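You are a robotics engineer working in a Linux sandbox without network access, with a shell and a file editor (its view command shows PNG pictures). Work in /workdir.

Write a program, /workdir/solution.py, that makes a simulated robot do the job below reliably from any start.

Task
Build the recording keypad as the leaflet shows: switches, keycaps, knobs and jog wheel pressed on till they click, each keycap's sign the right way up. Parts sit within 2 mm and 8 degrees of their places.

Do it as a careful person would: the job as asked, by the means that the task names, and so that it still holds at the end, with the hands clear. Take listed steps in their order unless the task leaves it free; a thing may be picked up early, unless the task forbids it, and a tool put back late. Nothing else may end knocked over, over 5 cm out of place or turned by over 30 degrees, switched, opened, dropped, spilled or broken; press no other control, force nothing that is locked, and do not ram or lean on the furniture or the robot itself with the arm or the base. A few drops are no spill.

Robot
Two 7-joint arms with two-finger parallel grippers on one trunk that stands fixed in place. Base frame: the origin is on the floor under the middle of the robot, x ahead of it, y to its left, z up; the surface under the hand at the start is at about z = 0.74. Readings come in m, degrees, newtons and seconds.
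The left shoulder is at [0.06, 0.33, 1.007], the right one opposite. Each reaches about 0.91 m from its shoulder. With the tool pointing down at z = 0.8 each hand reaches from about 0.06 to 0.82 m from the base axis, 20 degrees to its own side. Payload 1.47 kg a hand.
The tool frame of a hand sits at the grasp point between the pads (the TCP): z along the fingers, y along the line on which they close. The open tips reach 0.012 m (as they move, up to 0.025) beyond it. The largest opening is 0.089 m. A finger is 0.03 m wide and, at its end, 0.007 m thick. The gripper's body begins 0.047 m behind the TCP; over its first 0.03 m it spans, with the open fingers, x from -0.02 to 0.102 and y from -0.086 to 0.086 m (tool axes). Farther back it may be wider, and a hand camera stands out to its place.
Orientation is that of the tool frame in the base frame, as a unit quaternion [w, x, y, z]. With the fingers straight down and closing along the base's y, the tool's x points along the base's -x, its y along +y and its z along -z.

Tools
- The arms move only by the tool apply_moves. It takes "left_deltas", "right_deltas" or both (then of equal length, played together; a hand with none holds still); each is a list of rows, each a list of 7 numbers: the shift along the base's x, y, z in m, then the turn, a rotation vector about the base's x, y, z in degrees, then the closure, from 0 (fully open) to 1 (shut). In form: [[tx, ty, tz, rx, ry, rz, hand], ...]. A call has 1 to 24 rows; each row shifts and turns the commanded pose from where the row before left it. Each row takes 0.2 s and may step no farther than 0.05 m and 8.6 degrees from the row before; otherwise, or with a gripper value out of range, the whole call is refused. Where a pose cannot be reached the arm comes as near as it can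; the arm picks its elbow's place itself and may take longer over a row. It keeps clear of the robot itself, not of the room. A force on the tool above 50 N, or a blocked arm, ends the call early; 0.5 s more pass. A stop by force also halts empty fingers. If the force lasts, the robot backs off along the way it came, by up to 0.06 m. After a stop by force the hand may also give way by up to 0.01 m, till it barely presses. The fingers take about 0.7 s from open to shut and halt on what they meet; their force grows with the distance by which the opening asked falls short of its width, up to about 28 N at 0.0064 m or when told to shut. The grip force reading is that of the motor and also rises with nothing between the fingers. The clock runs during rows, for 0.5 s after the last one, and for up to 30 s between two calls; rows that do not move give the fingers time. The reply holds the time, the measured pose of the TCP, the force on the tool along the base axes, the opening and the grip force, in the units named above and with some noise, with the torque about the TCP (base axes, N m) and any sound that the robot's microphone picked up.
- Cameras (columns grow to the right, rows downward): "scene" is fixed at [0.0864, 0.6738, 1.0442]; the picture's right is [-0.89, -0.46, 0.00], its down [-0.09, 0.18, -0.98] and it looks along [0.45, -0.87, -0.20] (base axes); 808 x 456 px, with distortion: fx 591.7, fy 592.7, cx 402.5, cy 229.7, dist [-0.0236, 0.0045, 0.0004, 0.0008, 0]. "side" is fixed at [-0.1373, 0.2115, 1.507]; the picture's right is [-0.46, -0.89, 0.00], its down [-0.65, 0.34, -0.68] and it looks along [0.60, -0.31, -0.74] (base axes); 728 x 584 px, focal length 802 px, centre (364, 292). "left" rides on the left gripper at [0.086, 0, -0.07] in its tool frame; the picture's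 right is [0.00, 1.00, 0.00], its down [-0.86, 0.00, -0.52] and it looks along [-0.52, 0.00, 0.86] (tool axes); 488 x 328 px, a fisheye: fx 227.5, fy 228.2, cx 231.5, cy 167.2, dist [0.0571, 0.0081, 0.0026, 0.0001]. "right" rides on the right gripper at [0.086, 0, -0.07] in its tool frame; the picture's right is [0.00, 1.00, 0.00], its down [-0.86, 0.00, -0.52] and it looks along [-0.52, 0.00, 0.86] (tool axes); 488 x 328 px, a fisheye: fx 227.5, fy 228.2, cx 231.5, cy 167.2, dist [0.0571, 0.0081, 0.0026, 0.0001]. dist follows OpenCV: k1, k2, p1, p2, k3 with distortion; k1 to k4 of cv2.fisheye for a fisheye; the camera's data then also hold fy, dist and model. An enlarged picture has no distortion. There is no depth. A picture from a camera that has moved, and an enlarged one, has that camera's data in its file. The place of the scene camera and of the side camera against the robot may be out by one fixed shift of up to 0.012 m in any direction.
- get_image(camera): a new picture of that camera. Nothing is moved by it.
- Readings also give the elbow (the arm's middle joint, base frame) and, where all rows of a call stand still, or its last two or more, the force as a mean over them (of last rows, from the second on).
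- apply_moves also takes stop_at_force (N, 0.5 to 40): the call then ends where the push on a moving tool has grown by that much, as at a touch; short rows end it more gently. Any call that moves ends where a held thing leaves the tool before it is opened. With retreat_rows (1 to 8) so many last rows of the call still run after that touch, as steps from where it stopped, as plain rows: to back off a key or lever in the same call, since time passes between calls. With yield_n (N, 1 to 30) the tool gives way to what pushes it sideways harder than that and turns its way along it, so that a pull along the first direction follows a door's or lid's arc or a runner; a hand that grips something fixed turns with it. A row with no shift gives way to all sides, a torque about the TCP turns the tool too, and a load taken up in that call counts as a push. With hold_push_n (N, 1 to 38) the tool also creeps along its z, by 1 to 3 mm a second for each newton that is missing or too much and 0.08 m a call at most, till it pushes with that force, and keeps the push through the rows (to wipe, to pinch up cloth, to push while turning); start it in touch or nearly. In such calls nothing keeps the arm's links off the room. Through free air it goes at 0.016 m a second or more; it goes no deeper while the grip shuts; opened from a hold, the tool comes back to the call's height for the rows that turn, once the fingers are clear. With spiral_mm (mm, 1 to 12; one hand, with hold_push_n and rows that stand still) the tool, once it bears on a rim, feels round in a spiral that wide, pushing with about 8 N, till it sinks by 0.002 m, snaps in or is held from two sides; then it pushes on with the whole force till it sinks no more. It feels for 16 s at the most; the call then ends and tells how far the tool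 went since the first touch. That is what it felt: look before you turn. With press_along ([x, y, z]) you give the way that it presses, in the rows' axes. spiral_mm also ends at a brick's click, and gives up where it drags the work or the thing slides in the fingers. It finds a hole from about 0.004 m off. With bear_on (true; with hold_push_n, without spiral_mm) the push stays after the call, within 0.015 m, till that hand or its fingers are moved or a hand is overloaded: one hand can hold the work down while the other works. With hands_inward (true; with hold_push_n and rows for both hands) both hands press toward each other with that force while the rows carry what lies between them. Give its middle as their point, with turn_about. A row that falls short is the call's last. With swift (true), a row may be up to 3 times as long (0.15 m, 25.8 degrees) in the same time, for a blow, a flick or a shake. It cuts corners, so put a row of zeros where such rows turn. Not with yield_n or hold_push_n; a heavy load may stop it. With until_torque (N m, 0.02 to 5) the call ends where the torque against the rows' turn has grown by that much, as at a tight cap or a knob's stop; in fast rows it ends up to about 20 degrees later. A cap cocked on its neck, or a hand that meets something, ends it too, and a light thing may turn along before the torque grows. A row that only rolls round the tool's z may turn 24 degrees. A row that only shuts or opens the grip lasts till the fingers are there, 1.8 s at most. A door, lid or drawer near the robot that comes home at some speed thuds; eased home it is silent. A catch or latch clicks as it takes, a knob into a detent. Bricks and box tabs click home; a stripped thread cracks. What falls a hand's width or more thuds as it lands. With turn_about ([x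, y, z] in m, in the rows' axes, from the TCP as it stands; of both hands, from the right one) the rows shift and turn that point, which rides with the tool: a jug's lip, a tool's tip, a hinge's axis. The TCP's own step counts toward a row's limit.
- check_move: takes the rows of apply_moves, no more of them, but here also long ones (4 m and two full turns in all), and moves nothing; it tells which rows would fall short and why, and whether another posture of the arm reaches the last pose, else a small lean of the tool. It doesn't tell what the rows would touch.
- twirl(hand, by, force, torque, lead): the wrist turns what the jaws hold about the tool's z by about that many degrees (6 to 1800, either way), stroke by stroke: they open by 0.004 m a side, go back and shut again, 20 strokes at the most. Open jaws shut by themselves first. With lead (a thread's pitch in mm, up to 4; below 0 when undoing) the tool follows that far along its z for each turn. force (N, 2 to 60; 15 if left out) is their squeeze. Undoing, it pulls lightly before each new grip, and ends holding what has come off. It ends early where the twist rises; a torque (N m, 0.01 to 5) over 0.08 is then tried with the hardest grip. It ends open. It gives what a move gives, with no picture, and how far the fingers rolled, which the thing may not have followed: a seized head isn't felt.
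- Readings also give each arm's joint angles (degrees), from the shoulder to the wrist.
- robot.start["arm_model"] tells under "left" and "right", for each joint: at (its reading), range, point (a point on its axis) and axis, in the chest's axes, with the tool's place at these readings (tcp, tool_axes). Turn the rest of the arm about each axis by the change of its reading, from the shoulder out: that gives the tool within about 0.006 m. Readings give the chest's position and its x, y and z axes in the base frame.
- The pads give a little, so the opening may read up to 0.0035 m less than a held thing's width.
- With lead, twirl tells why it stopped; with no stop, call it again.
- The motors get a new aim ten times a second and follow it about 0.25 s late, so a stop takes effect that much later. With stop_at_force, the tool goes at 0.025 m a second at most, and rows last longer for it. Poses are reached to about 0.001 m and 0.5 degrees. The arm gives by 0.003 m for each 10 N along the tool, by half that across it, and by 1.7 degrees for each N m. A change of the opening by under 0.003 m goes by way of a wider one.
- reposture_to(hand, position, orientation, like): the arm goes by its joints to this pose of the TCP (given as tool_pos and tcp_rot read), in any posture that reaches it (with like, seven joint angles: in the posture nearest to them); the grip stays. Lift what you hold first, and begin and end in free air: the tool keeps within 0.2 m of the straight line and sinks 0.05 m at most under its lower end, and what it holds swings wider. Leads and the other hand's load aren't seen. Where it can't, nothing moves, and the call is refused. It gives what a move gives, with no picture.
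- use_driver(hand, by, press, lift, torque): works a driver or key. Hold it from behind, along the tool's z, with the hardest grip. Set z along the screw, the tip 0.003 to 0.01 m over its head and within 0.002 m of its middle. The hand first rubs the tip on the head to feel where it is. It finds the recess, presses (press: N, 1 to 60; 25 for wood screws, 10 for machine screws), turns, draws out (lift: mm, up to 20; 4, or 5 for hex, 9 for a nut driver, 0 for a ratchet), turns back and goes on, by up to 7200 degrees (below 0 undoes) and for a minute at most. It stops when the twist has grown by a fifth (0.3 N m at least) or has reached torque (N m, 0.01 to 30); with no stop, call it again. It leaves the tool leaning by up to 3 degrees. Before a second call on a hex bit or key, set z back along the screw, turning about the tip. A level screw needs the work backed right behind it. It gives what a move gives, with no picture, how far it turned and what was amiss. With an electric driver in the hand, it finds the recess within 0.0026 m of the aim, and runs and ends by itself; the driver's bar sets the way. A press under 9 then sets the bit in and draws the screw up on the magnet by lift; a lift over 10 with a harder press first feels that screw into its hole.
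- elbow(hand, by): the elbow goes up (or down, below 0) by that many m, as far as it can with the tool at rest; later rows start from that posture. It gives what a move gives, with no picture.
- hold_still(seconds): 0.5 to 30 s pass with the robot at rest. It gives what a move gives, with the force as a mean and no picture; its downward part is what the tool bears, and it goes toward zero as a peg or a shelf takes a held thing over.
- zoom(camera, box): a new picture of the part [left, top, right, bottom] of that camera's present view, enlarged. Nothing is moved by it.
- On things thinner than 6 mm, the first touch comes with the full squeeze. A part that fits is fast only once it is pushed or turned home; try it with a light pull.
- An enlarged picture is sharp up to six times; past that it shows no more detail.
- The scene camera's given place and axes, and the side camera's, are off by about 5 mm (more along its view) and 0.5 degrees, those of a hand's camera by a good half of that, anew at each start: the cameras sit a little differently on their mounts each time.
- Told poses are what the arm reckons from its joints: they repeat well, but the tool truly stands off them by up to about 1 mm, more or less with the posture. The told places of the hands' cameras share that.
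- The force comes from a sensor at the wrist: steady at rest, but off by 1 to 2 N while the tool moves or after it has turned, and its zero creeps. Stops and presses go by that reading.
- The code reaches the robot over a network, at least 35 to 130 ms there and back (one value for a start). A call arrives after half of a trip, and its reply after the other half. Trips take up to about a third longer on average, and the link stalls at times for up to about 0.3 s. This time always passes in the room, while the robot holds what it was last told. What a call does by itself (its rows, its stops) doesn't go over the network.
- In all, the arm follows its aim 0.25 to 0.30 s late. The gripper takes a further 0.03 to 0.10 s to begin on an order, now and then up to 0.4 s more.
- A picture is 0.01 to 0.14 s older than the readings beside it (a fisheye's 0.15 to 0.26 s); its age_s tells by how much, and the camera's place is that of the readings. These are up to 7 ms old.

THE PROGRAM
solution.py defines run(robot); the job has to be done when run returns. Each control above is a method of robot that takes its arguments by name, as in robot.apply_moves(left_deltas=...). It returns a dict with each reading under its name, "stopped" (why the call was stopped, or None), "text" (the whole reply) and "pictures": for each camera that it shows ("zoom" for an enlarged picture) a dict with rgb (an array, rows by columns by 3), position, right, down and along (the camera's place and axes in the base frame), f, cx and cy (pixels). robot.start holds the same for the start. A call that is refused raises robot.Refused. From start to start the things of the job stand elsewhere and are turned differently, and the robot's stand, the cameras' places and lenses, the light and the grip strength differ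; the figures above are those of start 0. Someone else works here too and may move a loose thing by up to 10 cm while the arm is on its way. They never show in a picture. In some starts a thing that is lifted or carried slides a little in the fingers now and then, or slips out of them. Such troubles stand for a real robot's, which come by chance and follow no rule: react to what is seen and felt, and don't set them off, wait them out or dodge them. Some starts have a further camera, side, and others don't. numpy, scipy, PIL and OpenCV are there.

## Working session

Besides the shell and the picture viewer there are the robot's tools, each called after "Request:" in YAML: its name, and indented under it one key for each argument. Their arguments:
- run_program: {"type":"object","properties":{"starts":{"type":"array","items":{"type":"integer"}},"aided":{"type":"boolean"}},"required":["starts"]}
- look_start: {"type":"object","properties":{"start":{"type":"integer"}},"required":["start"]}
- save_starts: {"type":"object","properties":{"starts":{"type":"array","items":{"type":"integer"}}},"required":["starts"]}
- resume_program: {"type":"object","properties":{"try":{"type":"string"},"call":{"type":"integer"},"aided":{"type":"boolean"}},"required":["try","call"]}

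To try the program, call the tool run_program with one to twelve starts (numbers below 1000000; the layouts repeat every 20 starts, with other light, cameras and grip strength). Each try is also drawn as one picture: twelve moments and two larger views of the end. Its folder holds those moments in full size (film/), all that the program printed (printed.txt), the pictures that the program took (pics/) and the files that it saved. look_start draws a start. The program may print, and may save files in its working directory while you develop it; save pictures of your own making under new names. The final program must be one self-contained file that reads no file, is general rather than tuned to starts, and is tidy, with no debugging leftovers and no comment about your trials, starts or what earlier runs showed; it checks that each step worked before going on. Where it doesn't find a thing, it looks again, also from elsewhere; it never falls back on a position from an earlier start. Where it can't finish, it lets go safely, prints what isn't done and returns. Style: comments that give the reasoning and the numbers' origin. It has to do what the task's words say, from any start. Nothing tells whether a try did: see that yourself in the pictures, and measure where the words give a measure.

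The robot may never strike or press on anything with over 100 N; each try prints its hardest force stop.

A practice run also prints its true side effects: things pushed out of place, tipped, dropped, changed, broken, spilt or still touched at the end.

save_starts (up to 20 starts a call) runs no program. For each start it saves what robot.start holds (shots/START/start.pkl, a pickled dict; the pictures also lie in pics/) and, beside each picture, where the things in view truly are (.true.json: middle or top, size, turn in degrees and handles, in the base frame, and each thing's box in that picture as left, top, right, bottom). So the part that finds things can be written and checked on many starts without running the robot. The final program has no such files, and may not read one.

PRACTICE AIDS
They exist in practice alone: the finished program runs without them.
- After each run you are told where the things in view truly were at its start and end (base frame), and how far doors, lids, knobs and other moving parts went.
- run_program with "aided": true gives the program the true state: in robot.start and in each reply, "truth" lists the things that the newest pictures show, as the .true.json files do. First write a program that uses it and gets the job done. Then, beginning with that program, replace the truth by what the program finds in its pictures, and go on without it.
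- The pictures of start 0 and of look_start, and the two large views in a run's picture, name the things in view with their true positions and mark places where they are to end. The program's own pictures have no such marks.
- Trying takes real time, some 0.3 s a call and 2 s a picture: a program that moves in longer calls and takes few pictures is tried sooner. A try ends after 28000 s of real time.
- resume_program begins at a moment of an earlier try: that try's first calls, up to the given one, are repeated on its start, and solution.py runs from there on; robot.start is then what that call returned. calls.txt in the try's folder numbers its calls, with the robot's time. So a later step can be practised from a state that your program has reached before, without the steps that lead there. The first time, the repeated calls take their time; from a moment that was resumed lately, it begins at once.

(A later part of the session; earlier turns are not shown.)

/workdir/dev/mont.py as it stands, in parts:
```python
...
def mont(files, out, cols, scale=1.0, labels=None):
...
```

```bash
cd /workdir; ls; cat dev/core.py; cat solution.py; ls runs runs/008_start20
```

```text
dev
pics
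runs
shots
solution.py
start0
view
import numpy as np, cv2
from scipy.spatial.transform import Rotation

def rot(*rotvec):
    return Rotation.from_rotvec(np.ravel(rotvec), degrees=True).as_matrix()
def wrap(a): return (a + 180.0) % 360.0 - 180.0
def heading(v): return np.degrees(np.arctan2(v[1], v[0]))
def tool_down(yaw, lean=0.0):
    return rot(0, 0, yaw) @ np.diag([1.0, -1.0, -1.0]) @ rot(0, lean, 0)
CAM_AT = np.array([86.0, 0, -70.0])
CAM_AXES = np.array([[0, 1, 0], [-0.856, 0, -0.517], [-0.517, 0, 0.856]]).T

class Arm:
    def __init__(s, robot, side):
        s.robot, s.side = robot, side
        s.lens = robot.start['pictures'][side]
        s.shoulder = np.array([60., 330 if side == 'left' else -330, 1007])
        s.grip = 0.0; s.log=[]
        s.read(robot.start)
    def read(s, r):
        s.reply = r
        s.pos = np.array(r[s.side + '_tool_pos']) * 1e3
        w, x, y, z = r[s.side + '_tcp_rot']
        s.rot = Rotation.from_quat([x, y, z, w]).as_matrix()
        s.gap = r[s.side + '_finger_gap'] * 1e3
        s.joints = np.array(r[s.side + '_joint angles'])
        s.force=np.array(r[s.side+'_ft_force'])
    def rows(s, rows, **k):
        rows = [[*(np.array(r[:3], float) / 1e3).tolist(), *map(float, r[3:6]), s.grip] for r in rows]
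        for i in range(0, len(rows), 24):
            s.read(s.robot.apply_moves(**{s.side + '_deltas': rows[i:i + 24]}, **k))
            if s.reply['stopped']: break
    def go(s, pos, yaw=None, lean=0, gap=None, rest=1):
        if gap is not None: s.grip = float(np.clip(1 - gap / 88.8, 0, 1))
        R = s.rot if yaw is None else tool_down(yaw, lean)
        d = np.array(pos) - s.pos
        rv = Rotation.from_matrix(R @ s.rot.T).as_rotvec(degrees=True)
        n = int(max(1, np.ceil(np.linalg.norm(d) / 48), np.ceil(np.linalg.norm(rv) / 8.5)))
        s.rows([[*(d / n), *(rv / n)]] * n + [[0] * 6] * rest)
    def look(s, pts, tag=None):
        v = (np.atleast_2d(pts) - s.pos - s.rot @ CAM_AT) @ (s.rot @ CAM_AXES)
        return s.zoom_rays(v, tag)
    def zoom_rays(s, v, tag=None):
        c = s.lens
        r = np.hypot(v[:, 0], v[:, 1]); t = np.arctan2(r, v[:, 2])
        t = t * np.polyval([*c['dist'][::-1], 1], t * t) / np.maximum(r, 1e-9)
        uv = np.c_[c['cx'] + c['f'] * t * v[:, 0], c['cy'] + c['fy'] * t * v[:, 1]]
        size = np.array(c['rgb'].shape[1::-1])
        box = np.r_[np.clip(uv.min(0), 0, size - 40), np.clip(uv.max(0), 40, size)]
        return s.zoom([int(round(b)) for b in box], tag)
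    def zoom(s, box, tag=None):
        pic = s.robot.zoom(camera=s.side, box=box)['pictures']['zoom']
        s.log.append(dict(side=s.side, pos=s.pos.copy(), rot=s.rot.copy(), gap=s.gap, joints=s.joints, pic=pic, tag=tag, box=box))
        return pic
    def upright(s, pos, yaw):
        d = np.array(pos) - s.shoulder
        az = heading(d); sg = 1 if s.side == 'left' else -1
        q = Rotation.from_matrix(tool_down(yaw)).as_quat()
        like = [-sg * az, 0, 0, 120, 0, 60, sg * wrap(yaw - az)]
        s.read(s.robot.reposture_to(hand=s.side, position=(np.array(pos) / 1e3).tolist(), orientation=[float(q[3]), *map(float, q[:3])], like=[float(x) for x in like]))
    def show(s, tag=''):
        extra=[l for l in s.reply['text'].split('\n') if not l.startswith(('left_','right_','chest','time_s','left joints','right joints'))]
        print(tag, s.side, s.reply['time_s'], s.pos.round(1), 'gap', round(s.gap,1), 'F', s.force, 'J', s.joints, extra)
def ball(p, r): return np.array(p) + r * np.r_[np.eye(3), -np.eye(3)]
import sys,os,time,pickle
sys.path.insert(0,'/workdir/dev')
from core import *
def run(robot):
    t0=time.time()
    L,R=Arm(robot,'left'),Arm(robot,'right')
    truth=robot.start['truth']
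    case=[t for t in truth if 'case' in t['name']][0]
    C=np.array(case['centre'])*1e3+rot(0,0,case['yaw'])@[-35,-10,5]
    for a,sg in ((R,-1),(L,1)):
        a.upright([330,sg*480,1050],-sg*90); a.show('park')
    for a,sg in ((R,-1),(L,1)):
        for y in (380,190,0):
            a.go([500,sg*(y+86),1050],-sg*90,rest=2); a.show('survey')
            for box in ([85,10,240,175],[223,10,378,175]): a.zoom(box,'survey')
        if os.path.basename(os.getcwd()).split('start')[1] in ('20','2','8'):
            az=heading(C-a.shoulder)
            a.go([C[0],C[1],950],-sg*90)
            for rel,lean,d in ((-120,0,170),(-60,0,220),(0,25,170),(0,-20,200),(60,0,170),(120,0,220),(0,0,150)):
                Rr=tool_down(az+sg*rel,lean); ax=Rr@CAM_AXES[:,2]
                a.go(C-ax*d-Rr@CAM_AT,az+sg*rel,lean,rest=3); a.show('ba')
                a.look(ball(C,68),'ba')
            a.go([400,sg*200,900],az,rest=1)
            for gap in (88.8,55,25):
                a.go(a.pos,gap=gap,rest=3); a.show('gap')
                tip=12+np.sqrt(55**2-(a.gap/2-8.9)**2)-42.04
                a.look(a.pos+np.array([[15,-gap/2-12,tip+4],[15,gap/2+12,tip+4],[0,0,-20]])@a.rot.T,'fingers')
                for sd in (-1,1):
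                    a.look(ball(a.pos+a.rot@[5,sd*(gap/2+3),tip-14],26),'finger')
            a.go(a.pos+[0,0,100],-sg*90,gap=88.8)
        a.go([330,sg*480,1050],-sg*90)
    pickle.dump(dict(log=L.log+R.log,truth=truth),open('log.pkl','wb'))
    print('real',time.time()-t0)
runs:
002_start0
003_start0
004_start0
005_start0
006_start0
007_start20
008_start2
008_start20
008_start8

runs/008_start20:
calls.txt
film
film.png
log.pkl
pics
printed.txt
solution.py
```

```bash
cd /workdir; cat dev/mont.py; cat dev/ba.py; ls shots/0 shots/0/pics; cat shots/0/pics/*side.true.json | head -60
```

```text
import sys, cv2, numpy as np
def mont(files, out, cols, scale=1.0, labels=None):
    ims=[cv2.imread(f) if isinstance(f,str) else f for f in files]
    ims=[cv2.resize(i,None,fx=scale,fy=scale,interpolation=cv2.INTER_AREA if scale<1 else cv2.INTER_CUBIC) for i in ims]
    h=max(i.shape[0] for i in ims); w=max(i.shape[1] for i in ims)
    rows=(len(ims)+cols-1)//cols
    M=np.zeros((rows*h,cols*w,3),np.uint8)
    for k,i in enumerate(ims):
        r,c=divmod(k,cols); M[r*h:r*h+i.shape[0],c*w:c*w+i.shape[1]]=i
        lab=labels[k] if labels else (files[k].split('/')[-1][:-4] if isinstance(files[k],str) else str(k))
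        cv2.putText(M,lab,(c*w+3,r*h+14),cv2.FONT_HERSHEY_SIMPLEX,0.45,(0,255,255),1)
    cv2.imwrite(out,M)
if __name__=='__main__':
    mont(sys.argv[4:],sys.argv[1],int(sys.argv[2]),float(sys.argv[3]))
import pickle,sys,numpy as np,cv2
sys.path.insert(0,'dev')
from scipy.optimize import least_squares
from scipy.spatial.transform import Rotation as Rot
from scipy.ndimage import map_coordinates
L=pickle.load(open('runs/004_start0/log.pkl','rb'))
V=[l for l in L if l['hand']=='left' and abs(l['P'][0]-0.35)<1e-6]
def campose(l,he):
    c=l['pic']; R=np.array([c['right'],c['down'],c['along']]).T
    U,_,Vt=np.linalg.svd(R); R=U@Vt
    return c['position']+R@he[:3]*1e-3, R@Rot.from_rotvec(np.radians(he[3:6])).as_matrix()
def proj(l,he,P,off=None):
    p,R=campose(l,he); c=l['pic']
    if off is not None: p=p+off
    v=(P-p)@R
    return np.c_[c['cx']+c['f']*v[:,0]/v[:,2],c['cy']+c['f']*v[:,1]/v[:,2]]
def holes(g):
    return np.array([[g[0]+i*g[2],g[1]+j*g[3]] for j in range(2) for i in range(4)])
def world(cp,P):
    a=np.radians(cp[3]); R=np.array([[np.cos(a),-np.sin(a),0],[np.sin(a),np.cos(a),0],[0,0,1]])
    return (P@R.T+cp[:3])*1e-3
# blob detection + subpixel edges
obs=[]
cp0=np.array([326,-34,762,-179.]); g0=np.array([-72,-47,25,45,14.])
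for l in V:
    im=l['pic']['rgb'].astype(np.float32); gr=im.mean(2)
    m=((gr<55)).astype(np.uint8); m=cv2.morphologyEx(m,cv2.MORPH_CLOSE,np.ones((5,5)))
    cs,_=cv2.findContours(m,cv2.RETR_EXTERNAL,cv2.CHAIN_APPROX_NONE)
    cen=[c.reshape(-1,2).mean(0) for c in cs if 300<cv2.contourArea(c)<4000]
    H=holes(g0); uv=proj(l,np.zeros(6),world(cp0,np.c_[H,np.zeros(8)]))
    cen=np.array(cen); d=np.linalg.norm(uv[:,None]-cen[None],axis=2)
    obs.append(cen[d.argmin(1)]); 
def res(x):
    return np.concatenate([(proj(l,x[:6],world(x[6:10],np.c_[holes(g0),np.zeros(8)]))-o).ravel() for l,o in zip(V,obs)])
s=least_squares(res,np.r_[np.zeros(6),cp0],loss='soft_l1'); print(s.x.round(2),np.median(abs(s.fun)))
x=np.r_[s.x,g0[2:],np.zeros(3*len(V))]
def edgepts(g):
    P=[];N=[]
    for c in holes(g):
        for n in ([1,0],[0,1],[-1,0],[0,-1]):
            n=np.array(n); t=np.array([-n[1],n[0]])
            for a in np.linspace(-5,5,5): P.append([*(c+n*g[4]/2+t*a),0]); N.append([*t,0])
    return np.array(P),np.array(N)
for it in range(3):
    g=np.r_[g0[:2],x[10:13]]; P,T=edgepts(g); M=[]
    for k,l in enumerate(V):
        off=x[13+3*k:16+3*k]*1e-3
        uv=proj(l,x[:6],world(x[6:10],P),off); t=proj(l,x[:6],world(x[6:10],P+T*.1),off)-uv; t/=np.linalg.norm(t,axis=1)[:,None]
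        n=np.c_[-t[:,1],t[:,0]]; ss=np.arange(-6,6.01,.25)
        gr=cv2.GaussianBlur(l['pic']['rgb'].astype(np.float32).mean(2),(0,0),0.8)
        pts=uv[:,None]+ss[None,:,None]*n[:,None]
        pr=sum(map_coordinates(gr,[pts[...,1]+a*t[:,None,1],pts[...,0]+a*t[:,None,0]],order=3) for a in(-2,0,2))
        d=abs(np.gradient(pr,axis=1)); j=d.argmax(1)
        w=np.clip(d-0.6*d.max(1)[:,None],0,None)*(abs(np.arange(len(ss))[None]-j[:,None])<8)
        e=(w*ss).sum(1)/w.sum(1)
        M.append((uv+e[:,None]*n,n))
    def res(x):
        g=np.r_[g0[:2],x[10:13]]; P,_=edgepts(g); W=world(x[6:10],P)
        r=[((proj(l,x[:6],W,x[13+3*k:16+3*k]*1e-3)-q)*n).sum(1) for k,(l,(q,n)) in enumerate(zip(V,M))]
        return np.concatenate(r+[x[13:]*1.0,[(x[10]-25)*1e4]])
    s=least_squares(res,x,loss='soft_l1',f_scale=0.5); x=s.x
    print(x[:13].round(3),np.median(abs(s.fun)))
print(x[13:].reshape(-1,3).round(2))
print([round(np.median(abs(r)),2) for r in s.fun[:len(V)*160].reshape(len(V),-1)])
pickle.dump(x,open('dev/ba0.pkl','wb'))
for l in V[:3]:
    c=l['pic']; print(l['R'].T@(c['position']-l['p']), l['R'].T@c['along'], l['R'].T@c['right'])
def rect(k,z,x0=-110,x1=110,y0=-80,y1=80,s=8):
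    l=V[k]; gx,gy=np.meshgrid(np.arange(x0,x1,1/s),np.arange(y1,y0,-1/s))
    uv=proj(l,x[:6],world(x[6:10],np.c_[gx.ravel(),gy.ravel(),np.full(gx.size,z)]),x[13+3*k:16+3*k]*1e-3).astype(np.float32)
    im=cv2.remap(l['pic']['rgb'],uv[:,0].reshape(gx.shape),uv[:,1].reshape(gx.shape),cv2.INTER_CUBIC)
    return im
ims=np.array([rect(k,0) for k in range(len(V))]).astype(np.float32); ims[ims.sum(3)==0]=np.nan
med=np.nan_to_num(np.nanmedian(ims,0)); pickle.dump(med,open('dev/med.pkl','wb'))
im=np.clip(med*1.3,0,255).astype(np.uint8)[...,::-1].copy()
for a in range(-100,110,10):
    cv2.line(im,((a+110)*8,0),((a+110)*8,15),(0,255,255),1); cv2.putText(im,str(a),((a+110)*8-10,28),0,0.4,(0,255,255))
for b in range(-70,80,10):
    cv2.line(im,(0,(80-b)*8),(15,(80-b)*8),(0,255,255),1); cv2.putText(im,str(b),(18,(80-b)*8+4),0,0.4,(0,255,255))
cv2.imwrite('view/a.png',im)
c=med[...,0]-med[...,2]
def cross(p,co):
    d=abs(np.gradient(cv2.GaussianBlur(p[None],(0,0),2)[0])); j=d.argmax(); return co[j]
gx=np.arange(-110,110,1/8); gy=np.arange(80,-80,-1/8)
print('xl',cross(c[400:900,:300].mean(0),gx[:300]),'xr',cross(c[600:900,-300:].mean(0),gx[-300:]),'yt',cross(c[:200,300:1000].mean(1),gy[:200]),'yb',cross(c[-160:,300:1000].mean(1),gy[-160:]))
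for s in range(0,20,3):
    st=pickle.load(open(f'shots/{s}/start.pkl','rb'))
    for h in ('left','right'):
        q=st[h+'_tcp_rot']; R=Rot.from_quat([*q[1:],q[0]]).as_matrix(); c=st['pictures'][h]
        print(s,h,(R.T@(c['position']-st[h+'_tool_pos'])).round(4),(R.T@c['along']).round(4),c['f'],c['cx'],c['cy'],c['dist'])
shots/0:
pics
start.pkl

shots/0/pics:
000_left.json
000_left.png
000_left.true.json
000_right.json
000_right.png
000_right.true.json
000_scene.json
000_scene.png
000_scene.true.json
000_side.json
000_side.png
000_side.true.json
{"time_s": 0.0, "things": [{"name": "keypad case", "centre": [0.326, -0.034, 0.757], "size": [0.196, 0.14, 0.034], "yaw": -179.0, "tilt": 0, "foot_top_z": [0.74, 0.774], "box": [274, 322, 464, 506]}, {"name": "key switch", "centre": [0.26, 0.135, 0.749], "size": [0.016, 0.016, 0.019], "yaw": 103.0, "tilt": 0, "foot_top_z": [0.74, 0.759], "box": [238, 508, 259, 530]}, {"name": "key switch", "centre": [0.303, 0.083, 0.749], "size": [0.016, 0.016, 0.019], "yaw": -5.0, "tilt": 0, "foot_top_z": [0.74, 0.759], "box": [270, 455, 289, 475]}, {"name": "key switch", "centre": [0.369, 0.069, 0.749], "size": [0.016, 0.016, 0.019], "yaw": -148.0, "tilt": 0, "foot_top_z": [0.74, 0.759], "box": [258, 405, 277, 424]}, {"name": "key switch", "centre": [0.387, 0.115, 0.754], "size": [0.016, 0.016, 0.019], "yaw": -90.0, "tilt": 0, "foot_top_z": [0.745, 0.764], "box": [214, 407, 232, 424]}, {"name": "key switch", "centre": [0.544, 0.171, 0.749], "size": [0.016, 0.016, 0.019], "yaw": 171.0, "tilt": 0, "foot_top_z": [0.74, 0.759], "box": [127, 332, 142, 348]}, {"name": "key switch", "centre": [0.437, 0.175, 0.754], "size": [0.016, 0.016, 0.019], "yaw": -90.0, "tilt": 0, "foot_top_z": [0.745, 0.764], "box": [149, 394, 166, 412]}, {"name": "key switch",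 "centre": [0.437, 0.145, 0.754], "size": [0.016, 0.016, 0.019], "yaw": -90.0, "tilt": 0, "foot_top_z": [0.745, 0.764], "box": [174, 384, 191, 402]}, {"name": "key switch", "centre": [0.534, 0.024, 0.749], "size": [0.016, 0.016, 0.019], "yaw": -116.0, "tilt": 0, "foot_top_z": [0.74, 0.759], "box": [243, 297, 257, 311]}, {"name": "blue keycap", "centre": [0.503, -0.183, 0.745], "size": [0.018, 0.018, 0.011], "yaw": -66.0, "tilt": 0, "foot_top_z": [0.74, 0.751], "box": [395, 260, 413, 277]}, {"name": "black keycap", "centre": [0.465, -0.396, 0.745], "size": [0.018, 0.018, 0.011], "yaw": 80.0, "tilt": 0, "foot_top_z": [0.74, 0.751], "box": [542, 228, 560, 243]}, {"name": "green keycap", "centre": [0.545, -0.304, 0.745], "size": [0.018, 0.018, 0.011], "yaw": -117.0, "tilt": 0, "foot_top_z": [0.74, 0.751], "box": [456, 214, 470, 228]}, {"name": "red keycap", "centre": [0.464, -0.09, 0.745], "size": [0.018, 0.018, 0.011], "yaw": 11.0, "tilt": 0, "foot_top_z": [0.74, 0.751], "box": [345, 303, 364, 322]}, {"name": "orange keycap", "centre": [0.431, -0.324, 0.745], "size": [0.018, 0.018, 0.011], "yaw": 29.0, "tilt": 0, "foot_top_z": [0.74, 0.751], "box": [513, 259, 531, 277]}, {"name": "purple keycap", "centre": [0.337, -0.149, 0.745], "size": [0.018, 0.018, 0.011], "yaw": -179.0, "tilt": 0, "foot_top_z": [0.74, 0.751], "box": [437, 357, 457, 377]}, {"name": "yellow keycap", "centre": [0.494, -0.231, 0.745], "size": [0.018, 0.018, 0.011], "yaw": -94.0, "tilt": 0, "foot_top_z": [0.74, 0.751], "box": [429, 253, 446, 269]}]}
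```

```bash
cd /workdir; cat > /tmp/v.py <<'E'
import pickle,sys,numpy as np
sys.path.insert(0,'dev')
from mont import mont
d=pickle.load(open('runs/008_start8/log.pkl','rb'))
L=d['log']
print([(l['side'][0],l['tag']) for l in L])
S=[l for l in L if l['tag']=='survey']
print(S[0]['pic'].keys(), S[0]['pic']['f'], S[0]['pic']['rgb'].shape)
mont([l['pic']['rgb'][...,::-1].copy() for l in S],'view/a.png',4,0.7)
E
python /tmp/v.py; cat runs/008_start8/printed.txt | cut -c1-220 | head -30
```

```text
[('l', 'survey'), ('l', 'survey'), ('l', 'survey'), ('l', 'survey'), ('l', 'survey'), ('l', 'survey'), ('l', 'ba'), ('l', 'ba'), ('l', 'ba'), ('l', 'ba'), ('l', 'ba'), ('l', 'ba'), ('l', 'ba'), ('l', 'fingers'), ('l', 'finger'), ('l', 'finger'), ('l', 'fingers'), ('l', 'finger'), ('l', 'finger'), ('l', 'fingers'), ('l', 'finger'), ('l', 'finger'), ('r', 'survey'), ('r', 'survey'), ('r', 'survey'), ('r', 'survey'), ('r', 'survey'), ('r', 'survey'), ('r', 'ba'), ('r', 'ba'), ('r', 'ba'), ('r', 'ba'), ('r', 'ba'), ('r', 'ba'), ('r', 'ba'), ('r', 'fingers'), ('r', 'finger'), ('r', 'finger'), ('r', 'fingers'), ('r', 'finger'), ('r', 'finger'), ('r', 'fingers'), ('r', 'finger'), ('r', 'finger')]
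dict_keys(['position', 'right', 'down', 'along', 'f', 'cx', 'cy', 'age_s', 'rgb']) 512.8 (488, 488, 3)
park right 2.9 [ 329.8 -480.  1050.2] gap 88.9 F [-1.5 -0.8  0.5] J [ -26.8  -33.6   -1.7  133.6   -1.    80.  -118. ] []
park left 5.0 [ 329.6  480.2 1050.4] gap 88.9 F [1.8 2.4 0.8] J [ -26.9  -33.7   -1.8  133.6   -0.9   79.9 -118.1] []
survey right 6.8 [ 501.1 -466.2 1049.4] gap 88.9 F [-0.9 -0.1  0.1] J [ -21.4   -3.5    4.1  107.3    0.3   76.2 -107.4] []
survey right 8.8 [ 498.9 -275.5 1050. ] gap 88.9 F [-1.   0.   0.1] J [-10.1  -7.6  16.  111.2   2.1  76.1 -84.8] []
survey right 10.7 [ 500.3  -86.1 1050.4] gap 88.9 F [-1.1 -0.4  0.1] J [  2.2   5.3  28.3  97.7  -2.6  77.7 -59.1] []
ba right 15.9 [450.3  94.7 837.9] gap 88.9 F [-0.3 -0.1  0.2] J [  10.5   37.6   44.9   98.7  -30.9   57.1 -100.3] []
ba right 18.8 [442.7 121.  880.3] gap 88.9 F [-0.9  0.   0.2] J [ 21.4  32.6  35.2  93.2 -20.8  60.7 -44.5] []
ba right 21.6 [432.   72.6 831.7] gap 88.9 F [-0.4  0.6  0.6] J [ 28.7  16.7  16.  131.9 -22.1   7.7  16.8] []
ba right 24.4 [485.5 131.2 849.8] gap 88.9 F [-2.  -0.8 -0.2] J [ 43.4  69.1  16.5  27.1 -14.4 104.7   3.8] []
ba right 27.3 [454.8  96.  838.5] gap 88.9 F [-1.2 -0.2  0.1] J [45.1 29.3  2.4 99.  -1.3 52.  60.3] []
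ba right 30.2 [460.3  68.9 880.1] gap 88.9 F [-1.  -0.2  0.3] J [ 52.1  23.1  -8.2 101.6   3.5  55.5 115.5] []
ba right 34.5 [447.5  88.8 819.9] gap 88.9 F [-1.5 -0.3  0.1] J [ 36.1  29.5  12.7 103.1  -8.5  48.2   5.6] []
gap right 38.3 [ 399.  -200.4  899.4] gap 88.9 F [-1.2 -0.2  0.1] J [ 17.2 -15.3   3.6 144.6   1.3  50.8 -27.4] []
gap right 40.3 [ 398.9 -200.4  899.4] gap 54.9 F [-1.2 -0.3  0.3] J [ 17.2 -15.3   3.6 144.6   1.3  50.8 -27.4] []
gap right 42.3 [ 399.  -200.4  899.4] gap 24.8 F [-1.3 -0.1  0.1] J [ 17.2 -15.3   3.6 144.6   1.3  50.8 -27.4] []
survey left 48.6 [ 500.7  465.9 1049. ] gap 88.9 F [1.6 2.6 0.8] J [ -21.4   -3.5    4.1  107.3    0.2   76.2 -107.5] []
survey left 50.5 [ 499.3  276.  1050.3] gap 88.9 F [1.5 2.6 0.8] J [-10.1  -7.4  16.  111.    2.1  76.2 -84.9] []
survey left 52.5 [ 500.6   85.8 1049.9] gap 88.9 F [1.3 2.5 0.5] J [  2.2   5.4  28.2  97.6  -2.6  77.7 -59.2] []
ba left 56.8 [451.2  93.6 837.1] gap 88.9 F [0.4 1.2 0.1] J [  -1.6   10.3   33.1  129.7   -8.3   41.9 -113.7] []
ba left 59.7 [450.8  67.9 880.7] gap 88.9 F [1.6 2.4 0.7] J [  5.3   7.3  29.2 124.3  -4.8  49.6 -53.7] []
ba left 62.6 [426.2 109.5 830.6] gap 88.9 F [0.7 4.6 1.3] J [  4.1  -2.2  30.4 157.2  16.1  -0.2 -12.1] []
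ba left 65.0 [495.9  69.3 851.2] gap 88.9 F [2.8 1.9 0.7] J [  6.9  33.7  30.   93.  -14.8  78.1  10.1] []
ba left 67.9 [453.3  95.8 837.8] gap 88.9 F [2.  3.4 0.9] J [  7.2   9.5  23.7 129.5  -5.4  42.1  63.6] []
ba left 70.8 [453.  122.1 880.5] gap 88.9 F [1.4 2.4 0.6] J [  8.8   1.9  19.1 130.   -0.7  48.2 117.3] []
ba left 75.1 [444.9  99.9 820.4] gap 88.9 F [1.9 3.2 1.1] J [  5.2  10.3  25.7 132.3  -7.   38.6   5. ] []
gap left 78.0 [399.6 200.  899.5] gap 88.9 F [2.  3.3 1.1] J [ 1.000e-01 -1.630e+01  2.040e+01  1.445e+02  7.300e+00  5.100e+01
 -1.590e+01] []
gap left 80.0 [399.5 199.9 899.6] gap 54.9 F [2.  3.3 1. ] J [ 1.000e-01 -1.630e+01  2.040e+01  1.445e+02  7.300e+00  5.100e+01
 -1.590e+01] []
gap left 82.1 [399.6 199.9 899.6] gap 24.8 F [1.9 3.2 1. ] J [ 1.000e-01 -1.630e+01  2.040e+01  1.445e+02  7.300e+00  5.100e+01
```

View /workdir/view/a.png

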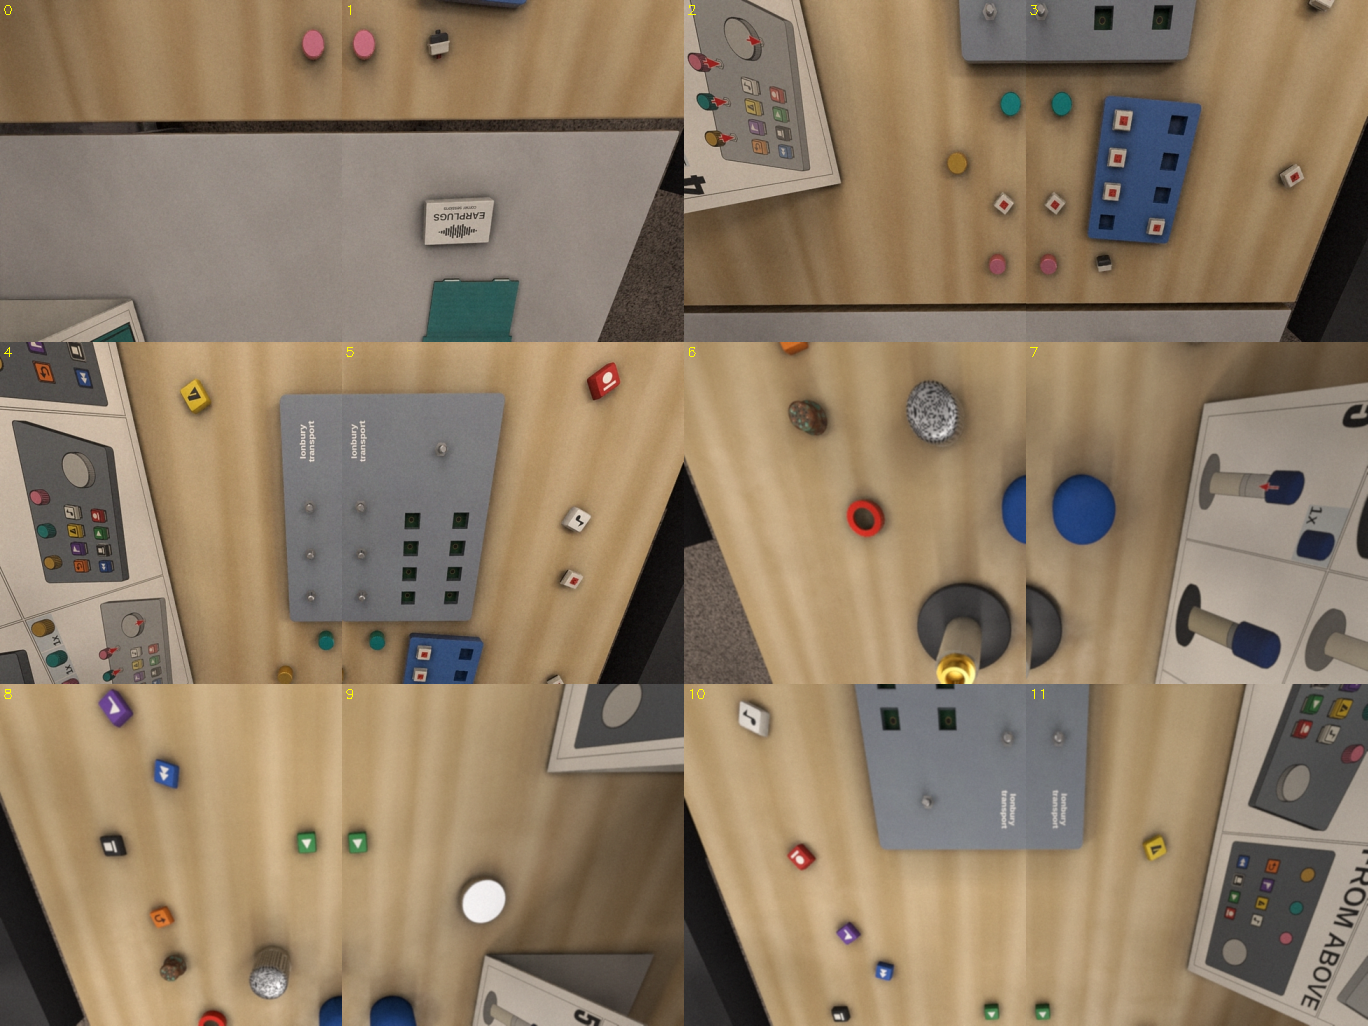

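```bash
cd /workdir; cat > /tmp/v.py <<'E'
import pickle,sys,numpy as np
sys.path.insert(0,'dev')
from mont import mont
d=pickle.load(open('runs/008_start8/log.pkl','rb'))
L=d['log']
S=[l for l in L if l['tag'] in('finger','fingers') and l['side']=='left']+[l for l in L if l['tag']=='ba'][:3]
print([(round(l['pic']['f']),l['pic']['rgb'].shape) for l in S])
mont([l['pic']['rgb'][...,::-1].copy() for l in S],'view/a.png',4,0.7)
E
python /tmp/v.py
```

```text
[(443, (488, 488, 3)), (1019, (488, 488, 3)), (839, (488, 488, 3)), (679, (488, 488, 3)), (1207, (488, 488, 3)), (1020, (488, 488, 3)), (1028, (488, 488, 3)), (1223, (488, 488, 3)), (1109, (488, 488, 3)), (668, (488, 488, 3)), (769, (488, 488, 3)), (690, (488, 488, 3))]
```

View /workdir/view/a.png

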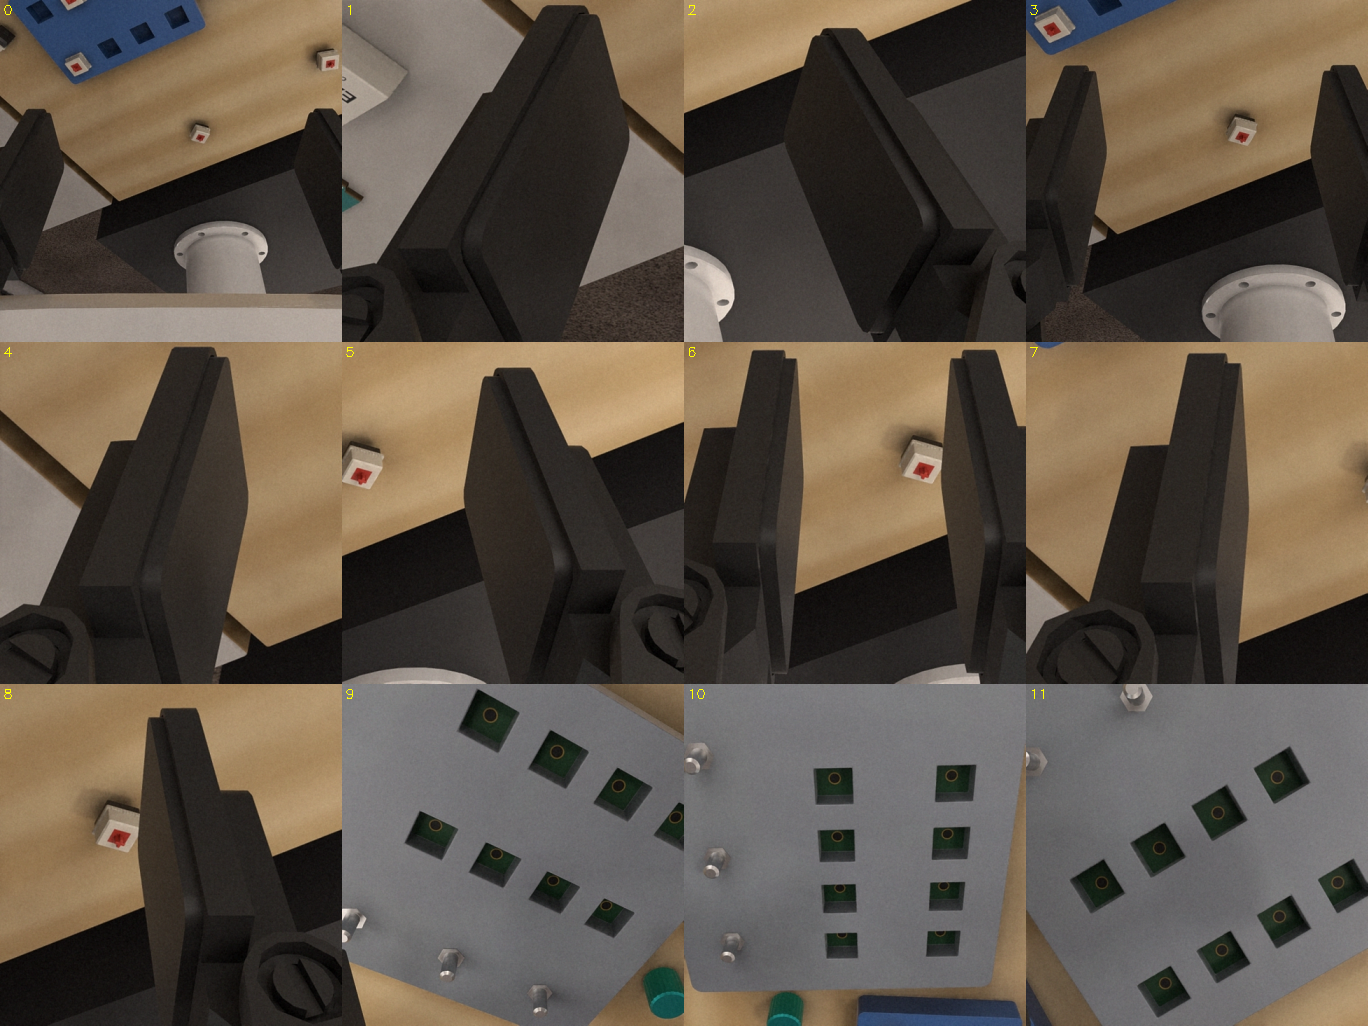

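```bash
cd /workdir; cat > /tmp/v.py <<'E'
import pickle,sys,numpy as np
sys.path.insert(0,'dev')
from mont import mont
ims=[]
for s in range(20):
    st=pickle.load(open(f'shots/{s}/start.pkl','rb'))
    ims.append(st['pictures']['right']['rgb'][:220,40:440,::-1].copy())
mont(ims,'view/a.png',4,0.85)
d=pickle.load(open('runs/008_start8/log.pkl','rb'))
for l in d['log'][:2]+d['log'][6:9]:
    p=l['pic']; print(p['along'],p['cx'],p['cy'],p['f'],(l['rot'].T@(np.array(p['position'])*1e3-l['pos'])).round(2),(l['rot'].T@p['along']).round(4),p['age_s'])
print(st['left_tcp_rot'],st.keys())
E
python /tmp/v.py
```

```text
[ 8.000e-04  5.171e-01 -8.559e-01] 451.6 468.0 512.8 [ 86.5   -0.75 -70.1 ] [-0.5171 -0.0018  0.8559] 0.167
[ 0.001   0.5172 -0.8559] 36.0 468.0 512.8 [ 86.5   -0.65 -70.2 ] [-0.5172 -0.002   0.8559] 0.16
[ 0.4521  0.2494 -0.8564] 263.9 261.2 668.3 [ 86.07  -0.59 -70.13] [-0.518  -0.0021  0.8554] 0.161
[ 0.0112  0.5192 -0.8546] 243.8 281.3 768.8 [ 87.31  -0.53 -70.02] [-5.181e-01  3.000e-04  8.553e-01] 0.174
[-0.0957  0.0476 -0.9943] 243.8 249.7 689.5 [ 87.16   0.39 -69.65] [-5.175e-01  6.000e-04  8.557e-01] 0.155
[0.0, 0.001, 1.0, 0.001] dict_keys(['stopped', 'text', 'time_s', 'left_tool_pos', 'left_tcp_rot', 'left_ft_force', 'left_moment', 'left_finger_gap', 'left_grip_force', 'left_joint angles', 'left_elbow', 'right_tool_pos', 'right_tcp_rot', 'right_ft_force', 'right_moment', 'right_finger_gap', 'right_grip_force', 'right_joint angles', 'right_elbow', 'chest position', 'chest axes', 'pictures', 'arm_model'])
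```

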